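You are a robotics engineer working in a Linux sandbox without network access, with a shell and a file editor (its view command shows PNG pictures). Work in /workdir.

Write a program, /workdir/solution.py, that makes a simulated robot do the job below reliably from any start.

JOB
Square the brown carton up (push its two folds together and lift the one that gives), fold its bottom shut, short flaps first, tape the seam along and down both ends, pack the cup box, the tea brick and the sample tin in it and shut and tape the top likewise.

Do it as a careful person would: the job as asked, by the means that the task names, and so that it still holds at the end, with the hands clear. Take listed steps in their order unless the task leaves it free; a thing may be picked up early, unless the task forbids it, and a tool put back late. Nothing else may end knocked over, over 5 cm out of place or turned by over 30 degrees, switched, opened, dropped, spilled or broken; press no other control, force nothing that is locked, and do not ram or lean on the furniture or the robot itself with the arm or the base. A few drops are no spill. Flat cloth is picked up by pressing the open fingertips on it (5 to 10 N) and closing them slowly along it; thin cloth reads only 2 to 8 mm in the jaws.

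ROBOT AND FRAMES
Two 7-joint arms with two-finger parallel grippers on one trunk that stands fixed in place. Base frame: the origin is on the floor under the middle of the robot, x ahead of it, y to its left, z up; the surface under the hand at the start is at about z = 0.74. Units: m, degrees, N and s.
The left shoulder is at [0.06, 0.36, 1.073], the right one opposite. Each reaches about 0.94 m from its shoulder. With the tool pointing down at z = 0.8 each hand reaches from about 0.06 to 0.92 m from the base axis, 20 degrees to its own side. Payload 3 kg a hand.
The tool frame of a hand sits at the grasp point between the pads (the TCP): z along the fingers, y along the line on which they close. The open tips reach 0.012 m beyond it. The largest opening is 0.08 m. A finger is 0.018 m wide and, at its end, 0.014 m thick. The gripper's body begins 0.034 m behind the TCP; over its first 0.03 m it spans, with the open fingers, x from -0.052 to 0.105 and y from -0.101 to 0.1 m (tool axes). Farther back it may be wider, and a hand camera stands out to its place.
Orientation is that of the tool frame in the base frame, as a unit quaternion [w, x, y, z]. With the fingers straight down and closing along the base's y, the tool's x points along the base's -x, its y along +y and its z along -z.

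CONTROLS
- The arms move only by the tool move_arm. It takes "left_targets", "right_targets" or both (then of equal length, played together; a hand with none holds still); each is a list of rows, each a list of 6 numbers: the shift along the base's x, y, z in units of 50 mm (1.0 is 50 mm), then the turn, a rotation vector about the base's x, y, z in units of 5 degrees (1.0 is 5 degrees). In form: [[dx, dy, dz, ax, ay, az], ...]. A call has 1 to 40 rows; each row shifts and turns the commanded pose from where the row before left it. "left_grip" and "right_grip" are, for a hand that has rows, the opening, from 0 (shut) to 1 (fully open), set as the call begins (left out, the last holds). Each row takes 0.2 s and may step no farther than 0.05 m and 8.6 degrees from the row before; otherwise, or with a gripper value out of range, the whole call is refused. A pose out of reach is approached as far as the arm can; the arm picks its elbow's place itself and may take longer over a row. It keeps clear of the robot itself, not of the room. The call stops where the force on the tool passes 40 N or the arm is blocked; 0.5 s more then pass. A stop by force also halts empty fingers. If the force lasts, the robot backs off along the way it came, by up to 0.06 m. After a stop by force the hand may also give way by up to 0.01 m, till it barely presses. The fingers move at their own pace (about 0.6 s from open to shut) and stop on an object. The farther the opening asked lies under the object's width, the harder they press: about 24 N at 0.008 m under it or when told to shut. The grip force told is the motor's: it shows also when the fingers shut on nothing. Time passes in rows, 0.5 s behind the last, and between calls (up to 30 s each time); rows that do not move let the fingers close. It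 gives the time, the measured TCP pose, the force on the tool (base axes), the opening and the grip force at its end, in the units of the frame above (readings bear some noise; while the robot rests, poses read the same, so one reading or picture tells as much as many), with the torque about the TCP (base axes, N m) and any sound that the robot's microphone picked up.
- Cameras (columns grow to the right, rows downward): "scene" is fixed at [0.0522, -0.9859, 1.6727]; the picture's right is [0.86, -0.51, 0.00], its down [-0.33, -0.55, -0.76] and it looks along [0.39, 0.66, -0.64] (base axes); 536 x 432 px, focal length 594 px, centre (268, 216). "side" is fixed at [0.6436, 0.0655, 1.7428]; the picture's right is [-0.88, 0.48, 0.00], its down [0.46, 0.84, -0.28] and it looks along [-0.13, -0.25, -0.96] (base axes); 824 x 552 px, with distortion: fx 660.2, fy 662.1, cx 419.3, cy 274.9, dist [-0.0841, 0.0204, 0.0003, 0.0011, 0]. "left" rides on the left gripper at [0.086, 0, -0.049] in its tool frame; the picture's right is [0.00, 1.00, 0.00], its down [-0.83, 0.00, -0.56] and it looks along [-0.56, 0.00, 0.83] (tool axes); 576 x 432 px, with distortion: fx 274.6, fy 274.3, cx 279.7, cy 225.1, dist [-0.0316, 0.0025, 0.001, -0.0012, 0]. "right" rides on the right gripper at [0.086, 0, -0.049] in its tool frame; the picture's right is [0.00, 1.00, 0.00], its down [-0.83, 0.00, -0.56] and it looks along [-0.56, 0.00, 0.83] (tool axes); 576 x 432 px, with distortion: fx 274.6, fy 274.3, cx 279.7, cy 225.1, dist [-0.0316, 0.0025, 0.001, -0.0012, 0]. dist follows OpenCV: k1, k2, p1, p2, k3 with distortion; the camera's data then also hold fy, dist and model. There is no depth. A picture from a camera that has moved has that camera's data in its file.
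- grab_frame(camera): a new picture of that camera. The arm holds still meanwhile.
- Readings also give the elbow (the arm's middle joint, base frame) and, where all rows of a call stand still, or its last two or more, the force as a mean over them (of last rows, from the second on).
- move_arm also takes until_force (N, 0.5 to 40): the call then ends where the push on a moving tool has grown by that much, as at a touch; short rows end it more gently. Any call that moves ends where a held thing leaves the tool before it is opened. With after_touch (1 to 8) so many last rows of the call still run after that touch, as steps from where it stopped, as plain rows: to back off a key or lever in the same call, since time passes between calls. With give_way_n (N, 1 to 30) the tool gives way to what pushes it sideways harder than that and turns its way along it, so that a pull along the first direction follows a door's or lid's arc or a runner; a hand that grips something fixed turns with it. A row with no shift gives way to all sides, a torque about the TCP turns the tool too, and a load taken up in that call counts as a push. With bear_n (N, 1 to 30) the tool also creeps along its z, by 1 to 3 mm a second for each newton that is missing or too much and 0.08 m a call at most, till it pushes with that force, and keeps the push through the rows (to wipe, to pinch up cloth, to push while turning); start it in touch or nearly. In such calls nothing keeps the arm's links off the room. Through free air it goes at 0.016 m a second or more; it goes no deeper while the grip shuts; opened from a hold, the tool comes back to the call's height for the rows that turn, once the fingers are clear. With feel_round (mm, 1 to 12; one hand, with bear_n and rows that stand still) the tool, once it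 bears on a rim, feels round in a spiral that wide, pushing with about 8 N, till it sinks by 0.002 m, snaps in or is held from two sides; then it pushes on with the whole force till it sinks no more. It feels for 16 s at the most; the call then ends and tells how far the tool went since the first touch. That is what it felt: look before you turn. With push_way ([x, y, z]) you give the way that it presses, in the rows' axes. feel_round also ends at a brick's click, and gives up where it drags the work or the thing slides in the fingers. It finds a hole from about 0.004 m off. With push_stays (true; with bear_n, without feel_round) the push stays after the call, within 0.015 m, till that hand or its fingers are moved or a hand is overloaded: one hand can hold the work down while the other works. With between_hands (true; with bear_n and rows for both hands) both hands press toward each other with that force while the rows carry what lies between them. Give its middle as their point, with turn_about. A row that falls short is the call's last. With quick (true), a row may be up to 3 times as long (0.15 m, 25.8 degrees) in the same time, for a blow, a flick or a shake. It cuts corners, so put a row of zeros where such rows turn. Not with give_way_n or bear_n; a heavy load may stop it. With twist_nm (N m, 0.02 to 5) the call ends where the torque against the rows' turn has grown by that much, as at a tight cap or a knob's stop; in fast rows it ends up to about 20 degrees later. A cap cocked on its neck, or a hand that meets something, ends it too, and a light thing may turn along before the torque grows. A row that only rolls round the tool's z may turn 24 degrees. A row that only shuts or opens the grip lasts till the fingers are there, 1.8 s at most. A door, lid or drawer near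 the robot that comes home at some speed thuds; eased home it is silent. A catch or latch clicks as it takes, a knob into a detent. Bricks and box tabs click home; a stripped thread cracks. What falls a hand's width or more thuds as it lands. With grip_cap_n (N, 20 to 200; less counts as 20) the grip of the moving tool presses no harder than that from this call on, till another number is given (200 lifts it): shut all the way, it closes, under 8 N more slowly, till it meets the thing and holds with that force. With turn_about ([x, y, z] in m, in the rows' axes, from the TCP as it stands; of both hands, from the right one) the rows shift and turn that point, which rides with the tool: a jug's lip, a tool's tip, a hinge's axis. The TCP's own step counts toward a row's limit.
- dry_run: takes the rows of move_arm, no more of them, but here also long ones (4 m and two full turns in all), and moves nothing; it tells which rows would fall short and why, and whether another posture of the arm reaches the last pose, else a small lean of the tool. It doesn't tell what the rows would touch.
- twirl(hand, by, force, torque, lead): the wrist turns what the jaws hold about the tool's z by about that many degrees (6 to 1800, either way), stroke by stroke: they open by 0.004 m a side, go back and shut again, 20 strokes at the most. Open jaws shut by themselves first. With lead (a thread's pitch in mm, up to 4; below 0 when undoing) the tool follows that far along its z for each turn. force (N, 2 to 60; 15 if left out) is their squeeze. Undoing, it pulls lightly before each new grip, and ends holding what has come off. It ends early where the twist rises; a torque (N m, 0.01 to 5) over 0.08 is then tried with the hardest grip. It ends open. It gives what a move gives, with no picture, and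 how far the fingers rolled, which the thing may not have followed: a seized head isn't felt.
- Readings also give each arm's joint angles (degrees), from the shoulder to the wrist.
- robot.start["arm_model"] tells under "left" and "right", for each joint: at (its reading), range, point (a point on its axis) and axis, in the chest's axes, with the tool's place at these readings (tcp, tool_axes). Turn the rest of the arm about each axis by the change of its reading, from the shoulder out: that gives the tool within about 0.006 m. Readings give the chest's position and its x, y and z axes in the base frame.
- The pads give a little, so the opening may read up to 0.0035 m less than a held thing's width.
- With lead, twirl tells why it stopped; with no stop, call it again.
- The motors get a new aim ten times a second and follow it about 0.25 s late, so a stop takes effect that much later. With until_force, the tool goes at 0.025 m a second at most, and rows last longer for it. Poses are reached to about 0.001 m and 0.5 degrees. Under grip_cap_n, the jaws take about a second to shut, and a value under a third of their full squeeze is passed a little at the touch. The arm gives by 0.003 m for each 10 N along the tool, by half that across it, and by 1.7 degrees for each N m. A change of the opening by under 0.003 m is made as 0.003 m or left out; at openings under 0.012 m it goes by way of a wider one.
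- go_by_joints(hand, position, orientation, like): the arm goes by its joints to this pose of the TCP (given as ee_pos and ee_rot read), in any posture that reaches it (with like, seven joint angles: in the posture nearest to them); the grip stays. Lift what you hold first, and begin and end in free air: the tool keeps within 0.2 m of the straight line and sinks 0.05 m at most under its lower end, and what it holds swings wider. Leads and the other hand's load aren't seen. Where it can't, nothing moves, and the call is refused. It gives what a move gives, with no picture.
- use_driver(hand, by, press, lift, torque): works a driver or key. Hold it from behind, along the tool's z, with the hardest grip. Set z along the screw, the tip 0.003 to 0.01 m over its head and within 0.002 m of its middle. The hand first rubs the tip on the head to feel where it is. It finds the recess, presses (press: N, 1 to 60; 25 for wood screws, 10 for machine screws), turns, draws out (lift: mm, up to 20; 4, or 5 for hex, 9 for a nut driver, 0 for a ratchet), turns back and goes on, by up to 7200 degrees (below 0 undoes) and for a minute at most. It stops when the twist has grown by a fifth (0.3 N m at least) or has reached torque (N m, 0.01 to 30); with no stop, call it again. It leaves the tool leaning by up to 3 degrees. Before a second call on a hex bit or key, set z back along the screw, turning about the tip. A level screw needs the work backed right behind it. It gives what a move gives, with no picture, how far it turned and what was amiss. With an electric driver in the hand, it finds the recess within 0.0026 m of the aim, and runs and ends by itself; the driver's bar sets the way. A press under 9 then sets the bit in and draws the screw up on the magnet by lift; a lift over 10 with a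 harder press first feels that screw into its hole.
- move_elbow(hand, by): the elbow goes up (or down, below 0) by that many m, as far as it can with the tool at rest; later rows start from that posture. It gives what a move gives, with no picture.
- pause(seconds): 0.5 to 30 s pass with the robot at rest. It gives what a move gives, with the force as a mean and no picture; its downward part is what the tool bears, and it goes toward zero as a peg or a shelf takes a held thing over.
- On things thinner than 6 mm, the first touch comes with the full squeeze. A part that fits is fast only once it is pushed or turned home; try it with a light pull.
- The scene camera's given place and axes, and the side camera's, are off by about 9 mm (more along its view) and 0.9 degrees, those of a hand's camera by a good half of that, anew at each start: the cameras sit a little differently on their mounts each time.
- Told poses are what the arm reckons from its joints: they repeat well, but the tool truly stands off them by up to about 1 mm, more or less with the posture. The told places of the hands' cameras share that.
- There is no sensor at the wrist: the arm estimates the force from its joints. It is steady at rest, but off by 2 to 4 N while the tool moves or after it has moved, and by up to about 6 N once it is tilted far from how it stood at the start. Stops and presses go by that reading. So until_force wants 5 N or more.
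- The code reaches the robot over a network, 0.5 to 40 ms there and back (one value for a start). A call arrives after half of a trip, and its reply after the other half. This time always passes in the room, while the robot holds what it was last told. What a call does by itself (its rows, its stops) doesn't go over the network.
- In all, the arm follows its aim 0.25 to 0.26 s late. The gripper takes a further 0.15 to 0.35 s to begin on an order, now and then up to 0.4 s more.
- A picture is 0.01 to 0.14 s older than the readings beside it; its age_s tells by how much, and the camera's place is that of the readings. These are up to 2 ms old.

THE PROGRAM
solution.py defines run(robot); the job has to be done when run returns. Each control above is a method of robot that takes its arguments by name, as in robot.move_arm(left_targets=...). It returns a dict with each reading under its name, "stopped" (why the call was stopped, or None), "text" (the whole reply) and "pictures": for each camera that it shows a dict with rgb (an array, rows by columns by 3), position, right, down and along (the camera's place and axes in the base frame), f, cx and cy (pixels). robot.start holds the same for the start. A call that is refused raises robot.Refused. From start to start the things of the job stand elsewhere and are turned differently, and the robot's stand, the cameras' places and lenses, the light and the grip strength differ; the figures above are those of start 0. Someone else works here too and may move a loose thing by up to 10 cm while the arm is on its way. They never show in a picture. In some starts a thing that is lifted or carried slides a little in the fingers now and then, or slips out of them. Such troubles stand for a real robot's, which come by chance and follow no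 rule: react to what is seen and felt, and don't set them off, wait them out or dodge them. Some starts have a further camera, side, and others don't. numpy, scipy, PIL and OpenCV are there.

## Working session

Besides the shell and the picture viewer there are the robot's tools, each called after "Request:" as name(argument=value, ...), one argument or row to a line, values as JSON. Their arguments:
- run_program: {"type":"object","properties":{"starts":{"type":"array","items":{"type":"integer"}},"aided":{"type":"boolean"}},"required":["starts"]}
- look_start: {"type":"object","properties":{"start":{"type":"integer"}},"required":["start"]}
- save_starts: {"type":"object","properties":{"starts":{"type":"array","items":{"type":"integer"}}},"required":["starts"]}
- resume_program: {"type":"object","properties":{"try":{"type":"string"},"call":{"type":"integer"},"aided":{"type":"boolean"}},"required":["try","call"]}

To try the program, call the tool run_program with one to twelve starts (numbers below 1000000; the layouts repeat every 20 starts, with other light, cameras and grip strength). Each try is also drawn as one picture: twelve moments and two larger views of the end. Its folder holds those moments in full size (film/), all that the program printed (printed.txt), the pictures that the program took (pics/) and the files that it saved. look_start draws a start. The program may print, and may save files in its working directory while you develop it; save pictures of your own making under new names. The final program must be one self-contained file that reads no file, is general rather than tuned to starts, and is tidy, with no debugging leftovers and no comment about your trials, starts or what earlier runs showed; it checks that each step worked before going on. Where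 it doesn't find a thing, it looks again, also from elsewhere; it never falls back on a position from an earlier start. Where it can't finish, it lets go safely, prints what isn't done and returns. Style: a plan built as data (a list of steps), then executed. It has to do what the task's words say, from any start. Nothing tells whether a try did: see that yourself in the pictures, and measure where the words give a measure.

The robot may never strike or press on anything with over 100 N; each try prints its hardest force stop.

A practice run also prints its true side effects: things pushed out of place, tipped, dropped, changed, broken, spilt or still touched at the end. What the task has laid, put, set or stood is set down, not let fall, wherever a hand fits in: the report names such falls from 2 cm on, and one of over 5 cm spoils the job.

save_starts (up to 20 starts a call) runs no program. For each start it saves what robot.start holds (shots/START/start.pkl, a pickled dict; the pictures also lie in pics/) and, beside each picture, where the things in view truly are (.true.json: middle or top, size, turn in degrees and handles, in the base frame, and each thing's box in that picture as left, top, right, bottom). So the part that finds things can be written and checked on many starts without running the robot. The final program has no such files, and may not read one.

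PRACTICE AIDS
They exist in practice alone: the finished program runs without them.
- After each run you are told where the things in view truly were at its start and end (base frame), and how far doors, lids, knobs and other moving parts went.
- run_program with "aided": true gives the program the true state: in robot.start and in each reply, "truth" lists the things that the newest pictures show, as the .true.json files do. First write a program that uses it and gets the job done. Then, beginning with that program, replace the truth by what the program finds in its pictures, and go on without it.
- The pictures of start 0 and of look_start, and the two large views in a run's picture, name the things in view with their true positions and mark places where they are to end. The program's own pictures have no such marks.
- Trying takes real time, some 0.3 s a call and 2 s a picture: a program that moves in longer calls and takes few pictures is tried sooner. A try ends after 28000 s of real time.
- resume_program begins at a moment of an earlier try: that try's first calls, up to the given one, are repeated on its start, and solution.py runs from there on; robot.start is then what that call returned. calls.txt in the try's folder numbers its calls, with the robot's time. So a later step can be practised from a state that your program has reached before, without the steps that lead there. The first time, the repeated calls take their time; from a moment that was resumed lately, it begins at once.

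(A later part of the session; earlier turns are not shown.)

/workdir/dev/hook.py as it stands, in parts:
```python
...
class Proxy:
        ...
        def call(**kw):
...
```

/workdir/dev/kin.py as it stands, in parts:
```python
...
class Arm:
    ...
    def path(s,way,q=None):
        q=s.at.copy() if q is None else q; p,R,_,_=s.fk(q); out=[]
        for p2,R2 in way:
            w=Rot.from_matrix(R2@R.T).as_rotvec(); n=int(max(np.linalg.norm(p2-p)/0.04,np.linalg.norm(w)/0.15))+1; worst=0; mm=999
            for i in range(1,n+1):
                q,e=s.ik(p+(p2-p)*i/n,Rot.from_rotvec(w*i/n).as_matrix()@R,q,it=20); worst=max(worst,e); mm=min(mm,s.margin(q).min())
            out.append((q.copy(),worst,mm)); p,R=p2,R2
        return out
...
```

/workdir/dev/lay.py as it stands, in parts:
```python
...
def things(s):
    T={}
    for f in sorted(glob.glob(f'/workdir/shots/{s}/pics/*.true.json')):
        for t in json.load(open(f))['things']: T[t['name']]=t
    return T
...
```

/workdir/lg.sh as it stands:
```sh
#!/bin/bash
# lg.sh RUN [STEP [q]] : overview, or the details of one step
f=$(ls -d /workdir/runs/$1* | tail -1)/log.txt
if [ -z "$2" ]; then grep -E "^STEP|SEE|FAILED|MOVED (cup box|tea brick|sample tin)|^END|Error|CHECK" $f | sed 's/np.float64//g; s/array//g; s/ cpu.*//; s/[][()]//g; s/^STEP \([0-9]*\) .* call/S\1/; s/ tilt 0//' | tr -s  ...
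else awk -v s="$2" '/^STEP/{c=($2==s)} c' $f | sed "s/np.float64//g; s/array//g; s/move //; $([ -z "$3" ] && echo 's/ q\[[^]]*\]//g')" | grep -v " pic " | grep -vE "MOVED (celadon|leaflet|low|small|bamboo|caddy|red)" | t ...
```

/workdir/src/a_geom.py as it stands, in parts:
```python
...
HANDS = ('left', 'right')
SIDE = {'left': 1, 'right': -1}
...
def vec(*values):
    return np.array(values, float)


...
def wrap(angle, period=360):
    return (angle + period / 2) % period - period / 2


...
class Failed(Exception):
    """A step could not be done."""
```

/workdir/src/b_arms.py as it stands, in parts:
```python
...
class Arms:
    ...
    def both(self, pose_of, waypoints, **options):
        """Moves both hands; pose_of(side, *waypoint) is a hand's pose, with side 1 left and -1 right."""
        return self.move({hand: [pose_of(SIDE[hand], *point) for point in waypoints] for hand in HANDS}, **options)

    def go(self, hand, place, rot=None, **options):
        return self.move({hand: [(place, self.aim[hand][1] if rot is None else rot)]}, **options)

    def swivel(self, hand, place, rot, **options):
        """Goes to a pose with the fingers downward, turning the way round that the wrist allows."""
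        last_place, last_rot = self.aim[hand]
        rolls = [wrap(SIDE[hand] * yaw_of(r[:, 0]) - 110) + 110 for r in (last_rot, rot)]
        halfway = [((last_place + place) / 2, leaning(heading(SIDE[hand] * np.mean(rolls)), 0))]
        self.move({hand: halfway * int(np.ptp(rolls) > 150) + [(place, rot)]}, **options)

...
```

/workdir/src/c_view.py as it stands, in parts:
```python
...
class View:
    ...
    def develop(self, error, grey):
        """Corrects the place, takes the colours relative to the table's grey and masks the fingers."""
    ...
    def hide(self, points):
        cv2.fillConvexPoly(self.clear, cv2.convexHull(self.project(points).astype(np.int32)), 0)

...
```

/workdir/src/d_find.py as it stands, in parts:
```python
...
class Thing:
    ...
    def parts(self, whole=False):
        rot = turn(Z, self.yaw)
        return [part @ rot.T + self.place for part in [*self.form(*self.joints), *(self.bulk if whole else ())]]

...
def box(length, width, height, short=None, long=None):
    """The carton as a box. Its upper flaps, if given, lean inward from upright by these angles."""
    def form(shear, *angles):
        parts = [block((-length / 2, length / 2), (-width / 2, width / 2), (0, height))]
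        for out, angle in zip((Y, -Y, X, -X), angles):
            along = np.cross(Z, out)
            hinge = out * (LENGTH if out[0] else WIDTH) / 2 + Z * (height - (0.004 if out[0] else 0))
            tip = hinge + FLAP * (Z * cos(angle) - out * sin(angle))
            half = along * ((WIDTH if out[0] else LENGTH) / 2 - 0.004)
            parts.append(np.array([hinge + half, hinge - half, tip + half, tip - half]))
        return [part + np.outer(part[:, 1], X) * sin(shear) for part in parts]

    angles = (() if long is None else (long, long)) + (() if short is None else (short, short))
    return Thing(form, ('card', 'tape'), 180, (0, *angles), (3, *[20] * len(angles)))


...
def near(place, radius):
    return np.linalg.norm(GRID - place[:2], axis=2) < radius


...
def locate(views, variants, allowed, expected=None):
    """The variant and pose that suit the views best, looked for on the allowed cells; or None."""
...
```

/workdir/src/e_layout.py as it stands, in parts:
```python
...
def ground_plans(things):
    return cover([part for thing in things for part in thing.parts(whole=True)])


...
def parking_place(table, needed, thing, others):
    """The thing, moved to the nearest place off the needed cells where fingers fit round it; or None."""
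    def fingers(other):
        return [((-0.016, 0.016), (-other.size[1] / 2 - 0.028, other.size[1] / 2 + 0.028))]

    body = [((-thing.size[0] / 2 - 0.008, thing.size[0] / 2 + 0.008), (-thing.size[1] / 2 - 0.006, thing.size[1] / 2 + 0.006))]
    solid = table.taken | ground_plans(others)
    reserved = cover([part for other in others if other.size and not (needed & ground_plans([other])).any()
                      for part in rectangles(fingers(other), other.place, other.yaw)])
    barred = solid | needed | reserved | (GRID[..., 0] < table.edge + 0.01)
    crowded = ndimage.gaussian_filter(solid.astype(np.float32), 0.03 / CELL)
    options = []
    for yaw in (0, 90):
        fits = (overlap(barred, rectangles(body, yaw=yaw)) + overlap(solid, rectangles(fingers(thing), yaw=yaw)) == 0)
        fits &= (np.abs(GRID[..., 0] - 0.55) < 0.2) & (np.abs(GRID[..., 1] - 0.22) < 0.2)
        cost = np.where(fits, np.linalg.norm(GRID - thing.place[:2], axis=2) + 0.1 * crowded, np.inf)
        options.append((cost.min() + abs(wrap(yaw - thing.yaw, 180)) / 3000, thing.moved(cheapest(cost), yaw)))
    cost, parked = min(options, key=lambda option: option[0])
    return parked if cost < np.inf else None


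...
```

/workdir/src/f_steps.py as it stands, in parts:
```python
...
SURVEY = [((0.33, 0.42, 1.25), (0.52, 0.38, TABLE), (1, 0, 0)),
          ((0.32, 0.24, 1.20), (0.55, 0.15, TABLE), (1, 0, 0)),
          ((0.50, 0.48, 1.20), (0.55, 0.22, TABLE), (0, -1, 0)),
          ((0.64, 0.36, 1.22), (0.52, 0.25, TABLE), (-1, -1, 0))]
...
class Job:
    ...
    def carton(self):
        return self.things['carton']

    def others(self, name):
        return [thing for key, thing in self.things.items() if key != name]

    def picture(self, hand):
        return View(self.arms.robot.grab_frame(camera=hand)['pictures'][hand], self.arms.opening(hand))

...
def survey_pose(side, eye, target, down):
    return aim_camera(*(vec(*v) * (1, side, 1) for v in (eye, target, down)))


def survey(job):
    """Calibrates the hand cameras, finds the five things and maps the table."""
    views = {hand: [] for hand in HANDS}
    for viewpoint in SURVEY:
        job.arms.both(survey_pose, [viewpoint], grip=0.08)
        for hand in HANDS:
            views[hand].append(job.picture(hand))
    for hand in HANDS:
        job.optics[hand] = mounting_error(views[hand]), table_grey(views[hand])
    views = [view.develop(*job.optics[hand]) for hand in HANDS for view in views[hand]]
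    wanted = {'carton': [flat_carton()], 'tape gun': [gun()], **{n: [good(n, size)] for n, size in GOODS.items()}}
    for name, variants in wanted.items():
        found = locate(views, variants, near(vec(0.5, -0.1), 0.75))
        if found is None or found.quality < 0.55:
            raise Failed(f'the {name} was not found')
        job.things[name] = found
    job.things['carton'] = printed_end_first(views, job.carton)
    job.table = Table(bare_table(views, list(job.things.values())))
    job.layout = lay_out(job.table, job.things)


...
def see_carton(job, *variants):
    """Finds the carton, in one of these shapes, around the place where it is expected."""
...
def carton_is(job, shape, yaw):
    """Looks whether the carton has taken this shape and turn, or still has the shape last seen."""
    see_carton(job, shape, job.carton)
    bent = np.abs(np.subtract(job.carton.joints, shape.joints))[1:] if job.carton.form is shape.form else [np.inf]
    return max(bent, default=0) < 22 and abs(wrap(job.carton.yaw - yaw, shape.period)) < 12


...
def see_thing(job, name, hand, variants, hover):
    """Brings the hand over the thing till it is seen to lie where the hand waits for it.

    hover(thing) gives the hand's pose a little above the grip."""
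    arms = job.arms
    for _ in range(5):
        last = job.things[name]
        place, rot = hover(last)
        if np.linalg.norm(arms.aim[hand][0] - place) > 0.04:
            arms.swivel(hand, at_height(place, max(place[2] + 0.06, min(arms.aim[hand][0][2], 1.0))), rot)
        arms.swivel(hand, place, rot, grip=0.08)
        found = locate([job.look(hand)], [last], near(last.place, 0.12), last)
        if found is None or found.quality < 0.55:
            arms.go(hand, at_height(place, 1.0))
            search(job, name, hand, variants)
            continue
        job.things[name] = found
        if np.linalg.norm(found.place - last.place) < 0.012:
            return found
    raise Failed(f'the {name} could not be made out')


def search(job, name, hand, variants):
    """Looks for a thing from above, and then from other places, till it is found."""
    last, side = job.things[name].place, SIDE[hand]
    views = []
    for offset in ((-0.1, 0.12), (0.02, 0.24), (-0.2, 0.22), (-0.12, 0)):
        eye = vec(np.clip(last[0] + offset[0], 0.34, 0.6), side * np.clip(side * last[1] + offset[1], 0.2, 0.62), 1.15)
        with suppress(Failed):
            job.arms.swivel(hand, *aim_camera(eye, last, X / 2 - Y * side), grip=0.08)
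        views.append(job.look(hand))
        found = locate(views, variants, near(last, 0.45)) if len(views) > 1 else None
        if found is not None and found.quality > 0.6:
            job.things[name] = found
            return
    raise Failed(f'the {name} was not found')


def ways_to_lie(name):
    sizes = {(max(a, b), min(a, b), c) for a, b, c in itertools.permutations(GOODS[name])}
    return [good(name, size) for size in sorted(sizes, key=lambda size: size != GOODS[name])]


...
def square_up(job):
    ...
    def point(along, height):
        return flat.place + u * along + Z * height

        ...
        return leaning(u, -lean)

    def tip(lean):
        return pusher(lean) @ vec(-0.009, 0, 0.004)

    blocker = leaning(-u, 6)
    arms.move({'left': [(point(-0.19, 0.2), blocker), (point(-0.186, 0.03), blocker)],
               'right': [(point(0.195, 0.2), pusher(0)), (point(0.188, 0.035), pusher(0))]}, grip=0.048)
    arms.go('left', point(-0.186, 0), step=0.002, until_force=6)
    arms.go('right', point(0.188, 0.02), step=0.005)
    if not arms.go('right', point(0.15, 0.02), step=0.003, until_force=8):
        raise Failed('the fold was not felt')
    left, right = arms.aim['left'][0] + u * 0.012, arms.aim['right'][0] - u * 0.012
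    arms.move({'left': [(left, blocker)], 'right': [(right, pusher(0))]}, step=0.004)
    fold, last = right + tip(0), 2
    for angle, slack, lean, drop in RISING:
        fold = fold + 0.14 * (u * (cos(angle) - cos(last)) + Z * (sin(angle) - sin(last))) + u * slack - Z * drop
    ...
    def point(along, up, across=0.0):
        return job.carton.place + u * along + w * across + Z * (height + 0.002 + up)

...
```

```bash
cd /workdir && for s in 35 31 38 20 26; do echo "== $s"; awk '/^STEP 9/{printf "\n try:"; k=0} /MOVED red/{k++; if(k<=4) printf " (%s)", $0}' runs/050_start$s/log.txt | sed 's/ *MOVED red tape gun \[[^]]*\] //g' | tr -s ' '; echo; done; grep -h "40 N\|limit" runs/050_start38/log.txt | cut -c1-200;  grep -B3 -n "fell short" runs/050_start35/log.txt | cut -c1-200
```

```text
== 35

 try: ([ 0.572 -0.359 0.826] -1.0 4) ([ 0.571 -0.359 0.917] -1.0 15) ([ 0.604 -0.204 1.177] 50.0 101) ([0.661 0.075 1.008] 147.0 107)
 try: ([ 0.574 -0.359 0.818] 0.0 13) ([ 0.57 -0.358 0.908] 0.0 28) ([ 0.596 -0.199 1.178] 62.0 108) ([0.656 0.081 1.011] 135.0 118)
 try: ([ 0.572 -0.359 0.816] -1.0 16) ([ 0.569 -0.359 0.912] -1.0 22) ([ 0.596 -0.205 1.176] 56.0 105) ([0.661 0.073 1.008] 138.0 113)
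 try: ([ 0.574 -0.36 0.817] 0.0 14) ([ 0.572 -0.36 0.91 ] 0.0 23) ([ 0.59 -0.232 1.177] 52.0 105) ([0.675 0.039 1.008] 136.0 111)
 try:
== 31

 try: ([ 0.464 -0.578 0.828] 10.0 0) ([ 0.465 -0.579 0.929] 10.0 0) ([ 0.586 -0.214 1.174] 32.0 92) ([0.638 0.064 1.004] -169.0 93)
 try: ([ 0.468 -0.577 0.829] 11.0 0) ([ 0.468 -0.577 0.929] 11.0 0) ([ 0.587 -0.214 1.176] 29.0 90) ([0.639 0.065 1.007] -152.0 90)
 try:
 try: ([ 0.463 -0.577 0.829] 10.0 0) ([ 0.464 -0.578 0.929] 9.0 0) ([ 0.588 -0.216 1.175] 28.0 90) ([0.638 0.063 1.005] -152.0 90)
 try: ([ 0.467 -0.577 0.828] 11.0 1) ([ 0.447 -0.62 0.77 ] -4.0 1)
== 38

 try: ([ 0.492 -0.547 0.828] 6.0 1) ([ 0.492 -0.547 0.929] 6.0 0) ([ 0.563 -0.215 1.175] 31.0 92) ([0.616 0.062 1.005] -162.0 92)
 try: ([ 0.496 -0.547 0.829] 8.0 1) ([ 0.496 -0.547 0.929] 8.0 1) ([ 0.569 -0.214 1.174] 29.0 90) ([0.617 0.065 1.005] -152.0 90)
 try: ([ 0.495 -0.545 0.828] 7.0 1) ([ 0.496 -0.545 0.929] 7.0 1) ([ 0.569 -0.215 1.175] 30.0 90) ([0.619 0.064 1.005] -153.0 90)
 try: ([ 0.494 -0.543 0.828] 7.0 1) ([ 0.493 -0.543 0.928] 7.0 0) ([ 0.571 -0.213 1.174] 30.0 90) ([0.618 0.067 1.005] -151.0 90)
 try: ([ 0.494 -0.545 0.828] 7.0 1) ([ 0.493 -0.545 0.928] 7.0 1) ([ 0.574 -0.212 1.174] 31.0 90) ([0.618 0.068 1.005] -155.0 91)
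== 20

 try: ([ 0.453 -0.547 0.828] 5.0 1) ([ 0.453 -0.547 0.929] 5.0 0) ([ 0.611 -0.213 1.175] 28.0 90) ([0.666 0.065 1.005] -153.0 90)
 try: ([ 0.458 -0.547 0.828] 6.0 0) ([ 0.457 -0.547 0.929] 6.0 0) ([ 0.614 -0.212 1.175] 29.0 90) ([0.667 0.068 1.007] -151.0 90)
 try: ([ 0.454 -0.546 0.829] 6.0 0) ([ 0.454 -0.546 0.928] 6.0 0) ([ 0.616 -0.212 1.174] 29.0 90) ([0.667 0.068 1.006] -151.0 90)
 try: ([ 0.454 -0.546 0.829] 6.0 0) ([ 0.454 -0.546 0.929] 6.0 0) ([ 0.617 -0.213 1.175] 29.0 90) ([0.666 0.068 1.006] -152.0 90)
 try: ([ 0.456 -0.546 0.828] 7.0 0) ([ 0.456 -0.546 0.929] 7.0 0) ([ 0.619 -0.21 1.175] 30.0 90) ([0.665 0.07 1.007] -150.0 90)
== 26

 try: ([ 0.456 -0.536 0.829] 1.0 0) ([ 0.456 -0.536 0.928] 1.0 0) ([ 0.582 -0.273 1.175] 28.0 90) ([0.636 0.005 1.006] -151.0 90)
 try: ([ 0.461 -0.533 0.828] 3.0 1) ([ 0.46 -0.533 0.929] 3.0 0) ([ 0.587 -0.268 1.175] 29.0 90) ([0.636 0.011 1.007] -152.0 90)
 try: ([ 0.459 -0.533 0.828] 3.0 1) ([ 0.459 -0.533 0.927] 3.0 3) ([ 0.589 -0.266 1.175] 32.0 91) ([0.636 0.014 1.006] -163.0 92)
 try: ([ 0.456 -0.53 0.829] 4.0 0) ([ 0.456 -0.531 0.929] 4.0 0) ([ 0.593 -0.268 1.175] 30.0 90) ([0.637 0.012 1.005] -151.0 90)
 try: ([ 0.46 -0.532 0.829] 4.0 1) ([ 0.46 -0.532 0.928] 4.0 1) ([ 0.596 -0.267 1.175] 30.0 90) ([0.639 0.014 1.006] -149.0 90)
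292-  MOVED red tape gun [ 0.427 -0.314  1.176] [ 0.576 -0.361  0.774] -3.0 3
293-  MOVED low tasting cup [ 0.48  -0.685  0.754] [ 0.48  -0.61   0.754] 90.0 0
294-   .177 365s move r[ 0.53  -0.376  0.784] F[ 1  0 -2] g22 q[ -3  25   1 132  -2  37   3]   
295:  FAILED the right hand fell short of its aim
```

```bash
cd /workdir && ls runs/050_start28/pics | tr '\n' ' ' | cut -c1-700; ls runs/050_start28/film; python3 - <<'EOF'
import cv2,numpy as np
a=cv2.imread('runs/050_start28/pics/'+sorted([f for f in __import__('os').listdir('runs/050_start28/pics') if f.endswith('.png') and 'right' in f],key=lambda f:int(f.split('_')[0]))[1])
print(a.shape)
EOF
```

```text
000_left.json 000_left.png 000_right.json 000_right.png 000_scene.json 000_scene.png 000_side.json 000_side.png 002_left.json 002_left.png 003_right.json 003_right.png 006_left.json 006_left.png 007_right.json 007_right.png 009_left.json 009_left.png 010_right.json 010_right.png 013_left.json 013_left.png 014_right.json 014_right.png 017_left.json 017_left.png 018_right.json 018_right.png 028_left.json 028_left.png 029_right.json 029_right.png 070_left.json 070_left.png 071_right.json 071_right.png 084_left.json 084_left.png 085_right.json 085_right.png 094_left.json 094_left.png 095_right.json 095_right.png 104_left.json 104_left.png 105_right.json 105_right.png 115_left.json 115_left.png 1
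00_0s.png
01_17s.png
02_42s.png
03_60s.png
04_86s.png
05_105s.png
06_147s.png
07_181s.png
08_227s.png
09_271s.png
10_337s.png
11_389s.png
(432, 576, 3)
```

```bash
cd /workdir && ls runs/050_start28/pics | grep png | tail -n +24 | tr '\n' ' '; python3 - <<'EOF'
import cv2,numpy as np,glob,os
fs=sorted(glob.glob('runs/050_start28/pics/*right.png'),key=lambda f:int(os.path.basename(f).split('_')[0]))
print([os.path.basename(f) for f in fs])
EOF
```

```text
105_right.png 115_left.png 116_right.png 126_left.png 127_right.png 135_left.png 136_right.png 139_right.png 181_left.png 182_right.png 185_right.png 199_left.png 200_right.png 204_right.png 207_right.png 209_right.png 211_right.png 213_right.png 221_left.png 222_right.png 225_right.png 228_right.png 230_right.png 232_right.png 234_right.png 241_left.png 242_right.png 245_right.png 248_right.png 250_right.png 252_right.png 255_right.png 262_left.png 263_right.png ['000_right.png', '003_right.png', '007_right.png', '010_right.png', '014_right.png', '018_right.png', '029_right.png', '071_right.png', '085_right.png', '095_right.png', '105_right.png', '116_right.png', '127_right.png', '136_right.png', '139_right.png', '182_right.png', '185_right.png', '200_right.png', '204_right.png', '207_right.png', '209_right.png', '211_right.png', '213_right.png', '222_right.png', '225_right.png', '228_right.png', '230_right.png', '232_right.png', '234_right.png', '242_right.png', '245_right.png', '248_right.png', '250_right.png', '252_right.png', '255_right.png', '263_right.png']
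```

```bash
cd /workdir && python3 - <<'EOF'
import cv2,numpy as np
r='runs/050_start28/pics/'
a=cv2.imread(r+'139_right.png'); b=cv2.imread(r+'010_right.png'); c=cv2.imread(r+'232_right.png'); d=cv2.imread(r+'230_right.png')
cv2.imwrite('tmp/t.png',np.vstack([np.hstack([a,b]),np.hstack([c,d])]))
EOF
```

```text
(no output)
```

View /workdir/tmp/t.png

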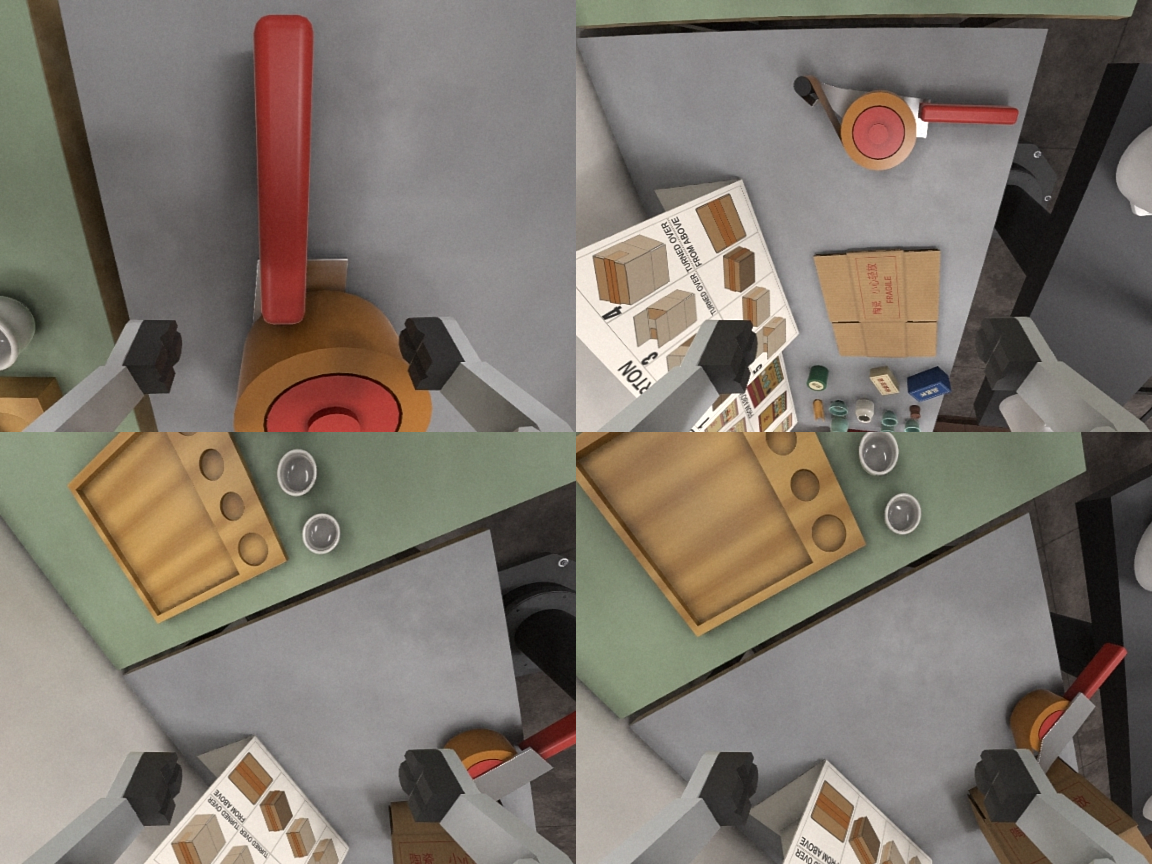

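```bash
cd /workdir && grep -n "stopped" runs/050_start38/log.txt | sed 's/ q\[[^]]*\]//g' | cut -c1-170 | head; for s in 35 28 38 20 26 31; do echo "== $s"; ./lg.sh 050_start$s | grep -v "^S9" | cut -c1-420; done
```

```text
49:   .22 29s move l[0.353 0.172 0.768] F[ 1 -1  1] g53 stopped in row 9 (left hand): the force on the tool changed   
88:   .34 46s move l[0.5   0.168 0.758] F[1 0 1] g52 stopped in row 9 (left hand): the force on the tool changed   
104:   .43 60s move r[ 0.441 -0.262  0.765] F[1 1 1] g80 stopped in row 6 (right hand): the force on the tool changed  
115:   .51 72s move l[0.43  0.014 0.753] F[1 0 2] g48 stopped in row 10 (left hand): the force on the tool passed   
117:   .53 76s move r[ 0.429 -0.344  0.759] F[0 0 0] g48 stopped in row 8 (right hand): the force on the tool changed  
311:   .185 348s move r[ 0.452 -0.568  0.775] F[ 0  0 -2] g22 stopped in row 9 (right hand): the force on the tool changed  
388:   .224 441s move r[ 0.453 -0.568  0.769] F[-1  2  0] g22 stopped in row 12 (right hand): the force on the tool change  
465:   .263 536s move r[ 0.452 -0.567  0.769] F[-1  0 -3] g22 stopped in row 12 (right hand): the force on the tool change  
542:   .302 628s move r[ 0.452 -0.568  0.772] F[ 1  1 -3] g22 stopped in row 11 (right hand): the force on the tool change  
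619:   .341 721s move r[ 0.454 -0.567  0.772] F[-1  0 -5] g22 stopped in row 11 (right hand): the force on the tool change  
== 35

S0 0 t=0
S1 12 t=9 | SEE tea brick q0.95 err 1.4 -2.1 -0.1
S2 24 t=32 | SEE carton 0.497 -0.068 -93.2 q0.98 err 0.4, 0.6, -0.2 rw=2
S3 28 t=36 | SEE carton 0.499 -0.010 -2.0 q0.79 84. err 0.3, -1.5, -0.0 rw=84
S4 61 t=83 | SEE carton 0.503 -0.018 -88.2 q0.78 5. 1. 0. -4. 2. err 1. , 0.7, 0.1 rw=84
S5 71 t=104 | SEE carton 0.502 -0.019 -88.0 q0.72 1. 0. 0. err 0.1, -1.2, 0.1 lbf=90 rbf=90 rw=89
S6 80 t=130 | SEE carton 0.503 -0.024 -0.4 q0.78 2. 1. 1. err 0. , 0.1, -0.1 lbf=90 rbf=90 rw=87
S7 88 t=144 | SEE carton 0.505 -0.029 -0.7 q0.74 3. 58. 51. err 0.1, -1. , -0.1 bbf=51 fbf=50 lbf=90 rbf=90 rw=87
S8 97 t=169 | SEE carton 0.488 -0.033 28.0 q0.83 4. 46. 52. err 0.3, -0.4, 0.8 bbf=50 fbf=50 lbf=90 rbf=90 rw=87
== 28

S0 0 t=0
S1 12 t=12
S2 12 t=12 | SEE carton 0.493 0.008 -82.7 q0.98 err 1.5, 0.1, 0.3 rw=2 | SEE carton 0.499 -0.111 -89.8 q0.98 err 1.3, 0.4, 0.2 rw=2
S3 24 t=31 | SEE carton 0.499 -0.058 0.4 q0.79 84. err 0.6, -2.4, 0.1 rw=85
S4 58 t=80 | SEE carton 0.506 -0.064 -87.8 q0.75 11. 2. 1. 1. -1. err 1.5, -1.5, -0.0 rw=78
S5 69 t=101 | SEE carton 0.511 -0.064 -86.9 q0.76 -0. -0. -1. err 1.2, -0.3, 0.0 lbf=90 rbf=90 rw=88
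S6 77 t=126 | SEE carton 0.502 -0.069 -0.2 q0.81 3. -1. 0. err -0.1, -0.7, -0.2 lbf=90 rbf=90 rw=87
S7 85 t=142 | SEE carton 0.502 -0.070 -0.5 q0.75 3. 56. 52. err -0.1, -0.2, -0.5 bbf=50 fbf=51 lbf=90 rbf=90 rw=87
S8 94 t=166 | SEE carton 0.489 -0.032 28.1 q0.84 4. 48. 52. err 0.8, -0.7, 1.2 bbf=50 fbf=50 lbf=90 rbf=90 rw=87 | FAILED check
S8 103 t=181 | SEE carton 0.488 -0.032 28.3 q0.86 4. 48. 52. err 0.6, -0.5, 1.2 bbf=50 fbf=50 lbf=90 rbf=90 rw=87
== 38

S0 0 t=0
S1 12 t=9 | SEE cup box q0.92 err 2. -0.9 0.3 | SEE tea brick q0.94 err -1.8 -1.9 -0.4
S2 36 t=50 | SEE carton 0.449 -0.233 -105.7 q0.98 err 0.3, -2.2, 0.3 rw=2 | SEE carton 0.429 -0.172 -90.1 q0.98 err 0.4, -0.3, -0.1 rw=2
S3 49 t=67 | SEE carton 0.428 -0.111 0.1 q0.76 84. err -1.1, -1.6, 0.4 rw=81
S4 83 t=116 | SEE carton 0.429 -0.124 -89.5 q0.78 3. 2. -3. -2. -1. err 2.3, -0.9, -0.1 btf=1 rw=87
S5 93 t=136 | SEE carton 0.428 -0.124 -89.3 q0.74 -1. -2. 1. err 0.8, 0. , -0.2 lbf=90 rbf=90 rw=89
S6 102 t=164 | SEE carton 0.430 -0.126 -0.6 q0.77 2. -1. -0. err -0.9, -1.4, -0.3 lbf=90 rbf=90 rw=87 | FAILED check
S6 110 t=179 | SEE carton 0.429 -0.126 -0.5 q0.77 2. -1. -0. err -1.1, -1.6, -0.5 lbf=90 rbf=90 rw=87 | FAILED check
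S6 118 t=194 | SEE carton 0.430 -0.126 -0.4 q0.77 2. -0. -1. err -1. , -1.2, -0.4 lbf=90 rbf=90 rw=87
S7 126 t=210 | SEE carton 0.429 -0.133 -0.2 q0.77 4. 48. 49. err -1.7, -3.2, 0.4 bbf=50 fbf=49 lbf=90 rbf=90 rw=87
S8 135 t=235 | SEE carton 0.441 -0.033 27.9 q0.87 4. 47. 51. err 0.7, -1.3, 1.0 bbf=50 fbf=49 lbf=90 rbf=90 rw=87 | FAILED check
S8 143 t=247 | SEE carton 0.441 -0.033 27.7 q0.87 4. 47. 50. err 0.8, -1.5, 0.9 bbf=50 fbf=49 lbf=90 rbf=90 rw=87
== 20

S0 0 t=0
S1 12 t=10 | SEE cup box q0.81 err -1.6 -0.5 0.1 | SEE tea brick q0.93 err -1.8 -1.4 -0.4 | SEE sample tin q0.91 err -0.6 -0.6 87.9
S2 48 t=70 | SEE carton 0.444 -0.238 -170.5 q0.98 err 0.5, -1.6, 0.5  | SEE carton 0.491 -0.144 -117.0 q0.98 err -0.3, -0.1, 0.0 rw=2 | SEE carton 0.515 -0.099 -91.6 q0.98 err 0.7, -0.7, 0.4 rw=2
S3 69 t=106 | SEE carton 0.517 -0.039 -1.3 q0.86 86. err -0.1, -0.3, 0.1 rw=84
S4 102 t=154 | SEE carton 0.521 -0.048 -88.0 q0.77 9. 2. -1. -4. -3. err 1.3, -1.7, 0.3 rw=81
S5 112 t=173 | SEE carton 0.520 -0.047 -87.8 q0.76 1. -1. 0. err 0.8, -0.3, -0.1 lbf=90 rbf=90 rw=89
S6 121 t=201 | SEE carton 0.517 -0.054 -0.1 q0.83 2. -2. 1. err 0.3, -2.2, -0.1 lbf=90 rbf=90 rw=87
S7 129 t=216 | SEE carton 0.517 -0.055 -0.2 q0.77 3. 49. 50. err 0. , 0.7, 0.1 bbf=50 fbf=50 lbf=90 rbf=90 rw=87 | FAILED check
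S7 138 t=241 | SEE carton 0.517 -0.055 -0.1 q0.80 3. 49. 50. err 0. , 0.9, -0.1 bbf=50 fbf=51 lbf=90 rbf=90 rw=87
S8 147 t=267 | SEE carton 0.489 -0.030 27.8 q0.88 5. 51. 51. err 1. , 1.1, 1.0 bbf=50 fbf=51 lbf=90 rbf=90 rw=87
== 26

S0 0 t=0
S1 12 t=9 | SEE tea brick q0.95 err 0. -0.5 0.0
S2 24 t=32 | SEE carton 0.413 -0.262 -68.4 q0.98 err 0.7, -0.2, 0.6  | SEE carton 0.451 -0.239 -87.0 q0.98 err 0.6, -0.1, 0.0 rw=2
S3 37 t=49 | SEE carton 0.445 -0.173 3.8 q0.82 81. err 0.4, -1.9, 1.0 rw=80
S4 71 t=100 | SEE carton 0.458 -0.191 -90.2 q0.85 1. 1. -1. -1. -3. err 1.5, -1.5, 0.1 rw=89
S5 81 t=119 | SEE carton 0.456 -0.193 -88.9 q0.80 2. 0. -1. err 0.8, -1.8, 0.2 lbf=90 rbf=90 rw=88
S6 90 t=146 | SEE carton 0.456 -0.194 -0.4 q0.84 2. -1. 1. err -0.1, -1.2, -0.1 lbf=90 rbf=90 rw=87 | FAILED check
S6 99 t=162 | SEE carton 0.457 -0.195 0.1 q0.82 3. -1. 1. err 0. , -0.9, 0.1 lbf=90 rbf=90 rw=87
S7 108 t=180 | SEE carton 0.457 -0.204 0.4 q0.74 4. 55. 65. err -0. , -1.6, 0.4 bbf=50 fbf=50 ftf=1 lbf=90 rbf=90 rw=87
S8 118 t=206 | SEE carton 0.460 -0.089 28.2 q0.90 5. 49. 51. err 0.9, -0.4, 1.1 bbf=50 fbf=49 lbf=90 rbf=90 rw=87 | FAILED check
S8 127 t=220 | SEE carton 0.460 -0.089 27.9 q0.90 5. 49. 51. err 0.9, -0.6, 1.4 bbf=50 fbf=49 lbf=90 rbf=90 rw=87
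== 31

S0 0 t=0
S1 12 t=10 | SEE cup box q0.92 err -0.8 -1.9 0.2 | SEE tea brick q0.94 err -0.5 -1.8 0.7 | SEE sample tin q0.88 err -0.6 -3.4 -72.0
S2 48 t=71 | SEE carton 0.459 -0.265 -126.9 q0.88 err 0.2, -2.5, 0.1 rw=2 | SEE carton 0.480 -0.173 -92.7 q0.85 err 0.3, -0.5, 0.3 rw=2
S3 61 t=90 | SEE carton 0.482 -0.119 -2.3 q0.78 84. err 1. , -2.7, 0.2 rw=84
S4 96 t=140 | SEE carton 0.478 -0.127 -89.4 q0.85 4. 1. -0. -0. 2. err 0.7, -1.1, 0.3 rw=86
S5 106 t=158 | SEE carton 0.477 -0.129 -89.2 q0.76 1. 0. 0. err 0.8, -0.7, -0.0 lbf=90 rbf=90 rw=89
S6 114 t=184 | SEE carton 0.476 -0.129 -0.0 q0.80 2. 2. -0. err 0.2, -1.4, -0.0 lbf=90 rbf=90 rw=87 | FAILED check
S6 122 t=199 | SEE carton 0.477 -0.130 -0.5 q0.81 2. 2. 0. err 0.1, -1.6, -0.5 lbf=90 rbf=90 rw=87
S7 130 t=214 | SEE carton 0.476 -0.134 -0.7 q0.79 3. 57. 58. err -0.2, -0.6, 0.2 bbf=49 fbf=50 ftf=1 lbf=90 rbf=90 rw=87
S8 139 t=239 | SEE carton 0.466 -0.032 28.0 q0.84 4. 50. 58. err 1.7, 0.2, 1.2 bbf=49 fbf=50 lbf=90 rbf=90 rw=87 | FAILED check
S8 147 t=252 | SEE carton 0.465 -0.032 28.0 q0.81 5. 50. 58. err 1.6, -0.2, 1.2 bbf=49 fbf=50 lbf=90 rbf=90 rw=87 | FAILED check
S8 155 t=264 | SEE carton 0.464 -0.033 27.9 q0.81 4. 49. 61. err 1.7, 0.1, 1.0 bbf=49 fbf=50 lbf=90 rbf=90 rw=87
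```

```bash
cd /workdir && ./lg.sh 050_start31 9 | sed -n 14,34p; ./lg.sh 050_start26 9 | sed -n 14,34p;  ./lg.sh 050_start26 9 | grep -A9 "^ .228"
```

```text
 .176 300s l[ 0.406 -0.064 0.961] F[0 0 5] g76 bbf=56 fbf=52
 .177 301s l[ 0.406 -0.064 0.936] F[ 0 2 11] g47 bbf=90 fbf=90
 .178 305s r[0.632 0.057 1.054] F[-4 -2 -1] g22 
 .179 306s r[0.625 0.054 1.043] F[-4 -3 -2] g22 
 .180 310s r[0.611 0.045 1.044] F[3 1 0] g22 
 .181 312s r[0.608 0.043 1.098] F[ 1 1 -2] g23 rip, rip 
 .182 315s r[0.581 0.029 1.131] F[-4 -1 0] g22 rip 
 .183 319s r[0.58 0.029 1.125] F[-3 -2 1] g22 
 .184 320s r[0.568 0.022 1.126] F[-3 -1 2] g22 
 .185 323s l[0.432 0.177 1.094] F[-1 0 -1] g48 
 .186 331s r[ 0.372 -0.082 1.087] F[-2 -2 1] g22 rip, rip, rip, rip 
 .187 338s r[ 0.234 -0.157 1.035] F[-3 -3 4] g22 rip, rip, rip, rip 
 .188 339s l[ 0.526 -0.001 0.984] F[ 0 1 -2] g68 
 .189 341s l[ 0.526 -0.001 0.936] F[-1 2 15] g68 
 .190 343s r[ 0.211 -0.168 1.017] F[-3 -3 -2] g22 
 .191 346s r[ 0.212 -0.168 1.017] F[-4 -4 -1] g22 
 .192 349s r[ 0.211 -0.166 0.962] F[-5 -2 -2] g22 
 .193 352s r[ 0.228 -0.157 0.996] F[-4 -2 -1] g22 
 .194 353s r[ 0.235 -0.154 1.131] F[-3 -3 -1] g22 
 .195 355s r[ 0.384 -0.358 1.19 ] F[-4 -2 -2] g22 snap 
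 .196 357s l[ 0.525 -0. 1.094] F[ 0 -1 -2] g68 
 .147 254s l[ 0.403 -0.119 0.96 ] F[1 1 4] g76 bbf=56 fbf=52
 .148 255s l[ 0.403 -0.12 0.936] F[ 1 0 10] g47 bbf=90 fbf=90
 .149 259s r[ 0.629 -0. 1.054] F[0 6 0] g22 
 .150 260s r[ 0.622 -0.004 1.044] F[1 6 0] g22 
 .151 264s r[ 0.618 -0.006 1.044] F[ 3 7 -1] g22 
 .152 266s r[ 0.617 -0.005 1.101] F[ 4 7 -3] g22 rip, rip 
 .153 269s r[ 0.577 -0.025 1.13 ] F[ 1 6 -2] g22 
 .154 273s r[ 0.577 -0.026 1.121] F[-1 6 3] g22 rip 
 .155 274s r[ 0.564 -0.034 1.123] F[1 6 6] g22 
 .156 277s l[0.429 0.122 1.094] F[ 2 -1 1] g48 
 .157 286s r[ 0.371 -0.136 1.083] F[0 6 4] g22 rip, rip, rip, rip 
 .158 292s r[ 0.231 -0.21 1.032] F[0 7 4] g22 rip, rip, rip, rip 
 .159 294s l[ 0.522 -0.054 0.984] F[0 0 2] g68 
 .160 296s l[ 0.523 -0.056 0.936] F[ 0 0 16] g68 
 .161 298s r[ 0.213 -0.221 1.015] F[14 13 -1] g23 
 .162 301s r[ 0.219 -0.215 1.015] F[-8 2 -2] g23 rip 
 .163 304s r[ 0.217 -0.216 0.96 ] F[-7 2 0] g23 rip 
 .164 307s r[ 0.228 -0.214 0.998] F[ 0 6 -1] g23 
 .165 308s r[ 0.234 -0.21 1.132] F[-1 6 -3] g23 snap 
 .166 310s r[ 0.385 -0.414 1.192] F[-1 6 -2] g23 
 .167 313s l[ 0.522 -0.056 1.094] F[-1 0 -1] g68 
 .228 448s r[0.622 0.004 1.043] F[0 5 0] g22 
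 .229 451s r[0.616 0.001 1.043] F[ 4 7 -2] g22 
 .230 454s r[ 0.616 -0.001 1.099] F[ 3 6 -3] g22 rip 
 .231 457s r[ 0.577 -0.023 1.13 ] F[0 6 0] g22 
 .232 461s r[ 0.577 -0.023 1.122] F[-1 5 0] g22 
 .233 462s r[ 0.564 -0.03 1.122] F[ 1 5 -1] g22 
 .234 465s l[0.423 0.121 1.095] F[-1 -1 0] g48 
 .235 473s r[ 0.373 -0.138 1.084] F[1 6 2] g22 snap, rip, rip 
 .236 479s r[ 0.237 -0.215 1.033] F[0 7 4] g22 rip, rip, rip, rip 
 .237 481s l[ 0.521 -0.054 0.985] F[0 0 1] g68 
```

```bash
cd /workdir
python3 - <<'EOF'
import re
def sub(f,a,b,cnt=1):
    s=open(f).read(); assert s.count(a)>=1,(f,a); open(f,'w').write(s.replace(a,b,cnt))
F='src/f_steps.py'
# carton check by form rather than identity
sub(F,'''    see_carton(job, shape, job.carton)
    bent = np.abs(np.subtract(job.carton.joints, shape.joints))[1:] if job.carton.form is shape.form else [np.inf]
    return max(bent, default=0) < 22 and abs(wrap(job.carton.yaw - yaw, shape.period)) < 12
''','''    def kind(thing):
        return thing.size, len(thing.joints)

    see_carton(job, shape, *[job.carton] * (kind(job.carton) != kind(shape)))
    return (kind(job.carton) == kind(shape) and abs(wrap(job.carton.yaw - yaw, shape.period)) < 12
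            and np.abs(np.subtract(job.carton.joints, shape.joints)).max() < 22)
''')
sub('src/d_find.py',"(0, *angles), (3, *[20] * len(angles)))","(0, *angles), (3, *[20] * len(angles)),\n                 size=(length, width, height))")
sub('src/e_layout.py',"for other in others if other.size and not (needed & ground_plans([other])).any()","for other in others if other.size and not other.joints and not (needed & ground_plans([other])).any()")
sub(F,"""    arms.go('left', point(-0.186, 0), step=0.002, until_force=6)""","""    arms.go('left', point(-0.186, 0.017), step=0.004)
    arms.go('left', point(-0.186, 0.006), step=0.001, until_force=6)""")
# search
s=open(F).read()
a=s.index('def search('); b=s.index('def ways_to_lie')
s=s[:a]+'''def search(job, name, variants):
    """Looks over the whole table for a thing that is not where it was expected."""
    views = [view.develop(*job.optics[hand]) for hand, taken in tour(job).items() for view in taken]
    for view, part in itertools.product(views, job.carton.parts()):
        view.hide(part)
    taken = ground_plans([thing for thing in job.others(name) if thing.colours != ('red',)])
    found = locate(views, variants, near(vec(0.5, -0.1), 0.75) & ~taken)
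    if found is None or found.quality < 0.45:
        raise Failed(f'the {name} was not found')
    job.things[name] = found


'''+s[b:]
s=s.replace("search(job, name, hand, variants)","search(job, name, variants)")
s=s.replace('''def survey(job):
    """Calibrates the hand cameras, finds the five things and maps the table."""
    views = {hand: [] for hand in HANDS}
    for viewpoint in SURVEY:
        job.arms.both(survey_pose, [viewpoint], grip=0.08)
        for hand in HANDS:
            views[hand].append(job.picture(hand))
    for hand''','''def tour(job):
    """Pictures of the table from all of the viewpoints, for each hand."""
    views = {hand: [] for hand in HANDS}
    for viewpoint in SURVEY:
        job.arms.swivel({hand: survey_pose(SIDE[hand], *viewpoint) for hand in HANDS}, grip=0.08)
        for hand in HANDS:
            views[hand].append(job.picture(hand))
    return views


def survey(job):
    """Calibrates the hand cameras, finds the five things and maps the table."""
    views = tour(job)
    for hand''')
open(F,'w').write(s)
EOF
grep -n "swivel" src/*.py
```

```text
src/b_arms.py:79:    def swivel(self, hand, place, rot, **options):
src/f_steps.py:46:        job.arms.swivel({hand: survey_pose(SIDE[hand], *viewpoint) for hand in HANDS}, grip=0.08)
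src/f_steps.py:120:            arms.swivel(hand, at_height(place, max(place[2] + 0.06, min(arms.aim[hand][0][2], 1.0))), rot)
src/f_steps.py:121:        arms.swivel(hand, place, rot, grip=0.08)
src/f_steps.py:172:    arms.swivel('left', *hover(thing), grip=thing.size[1] + 0.018)
src/f_steps.py:190:    arms.swivel('left', at_height(place, max(place[2] + 0.06, arms.aim['left'][0][2])), rot, step=0.025)
src/f_steps.py:225:    arms.swivel('left', *pose(entry, 0.965, askew), step=0.025)
src/f_steps.py:235:    job.arms.swivel('left', *aim_camera(job.carton.place + vec(0, 0.04, 0.36), job.carton.place, -Y))
src/f_steps.py:264:        arms.swivel('right', *pose(*way[0], 0.9))
```

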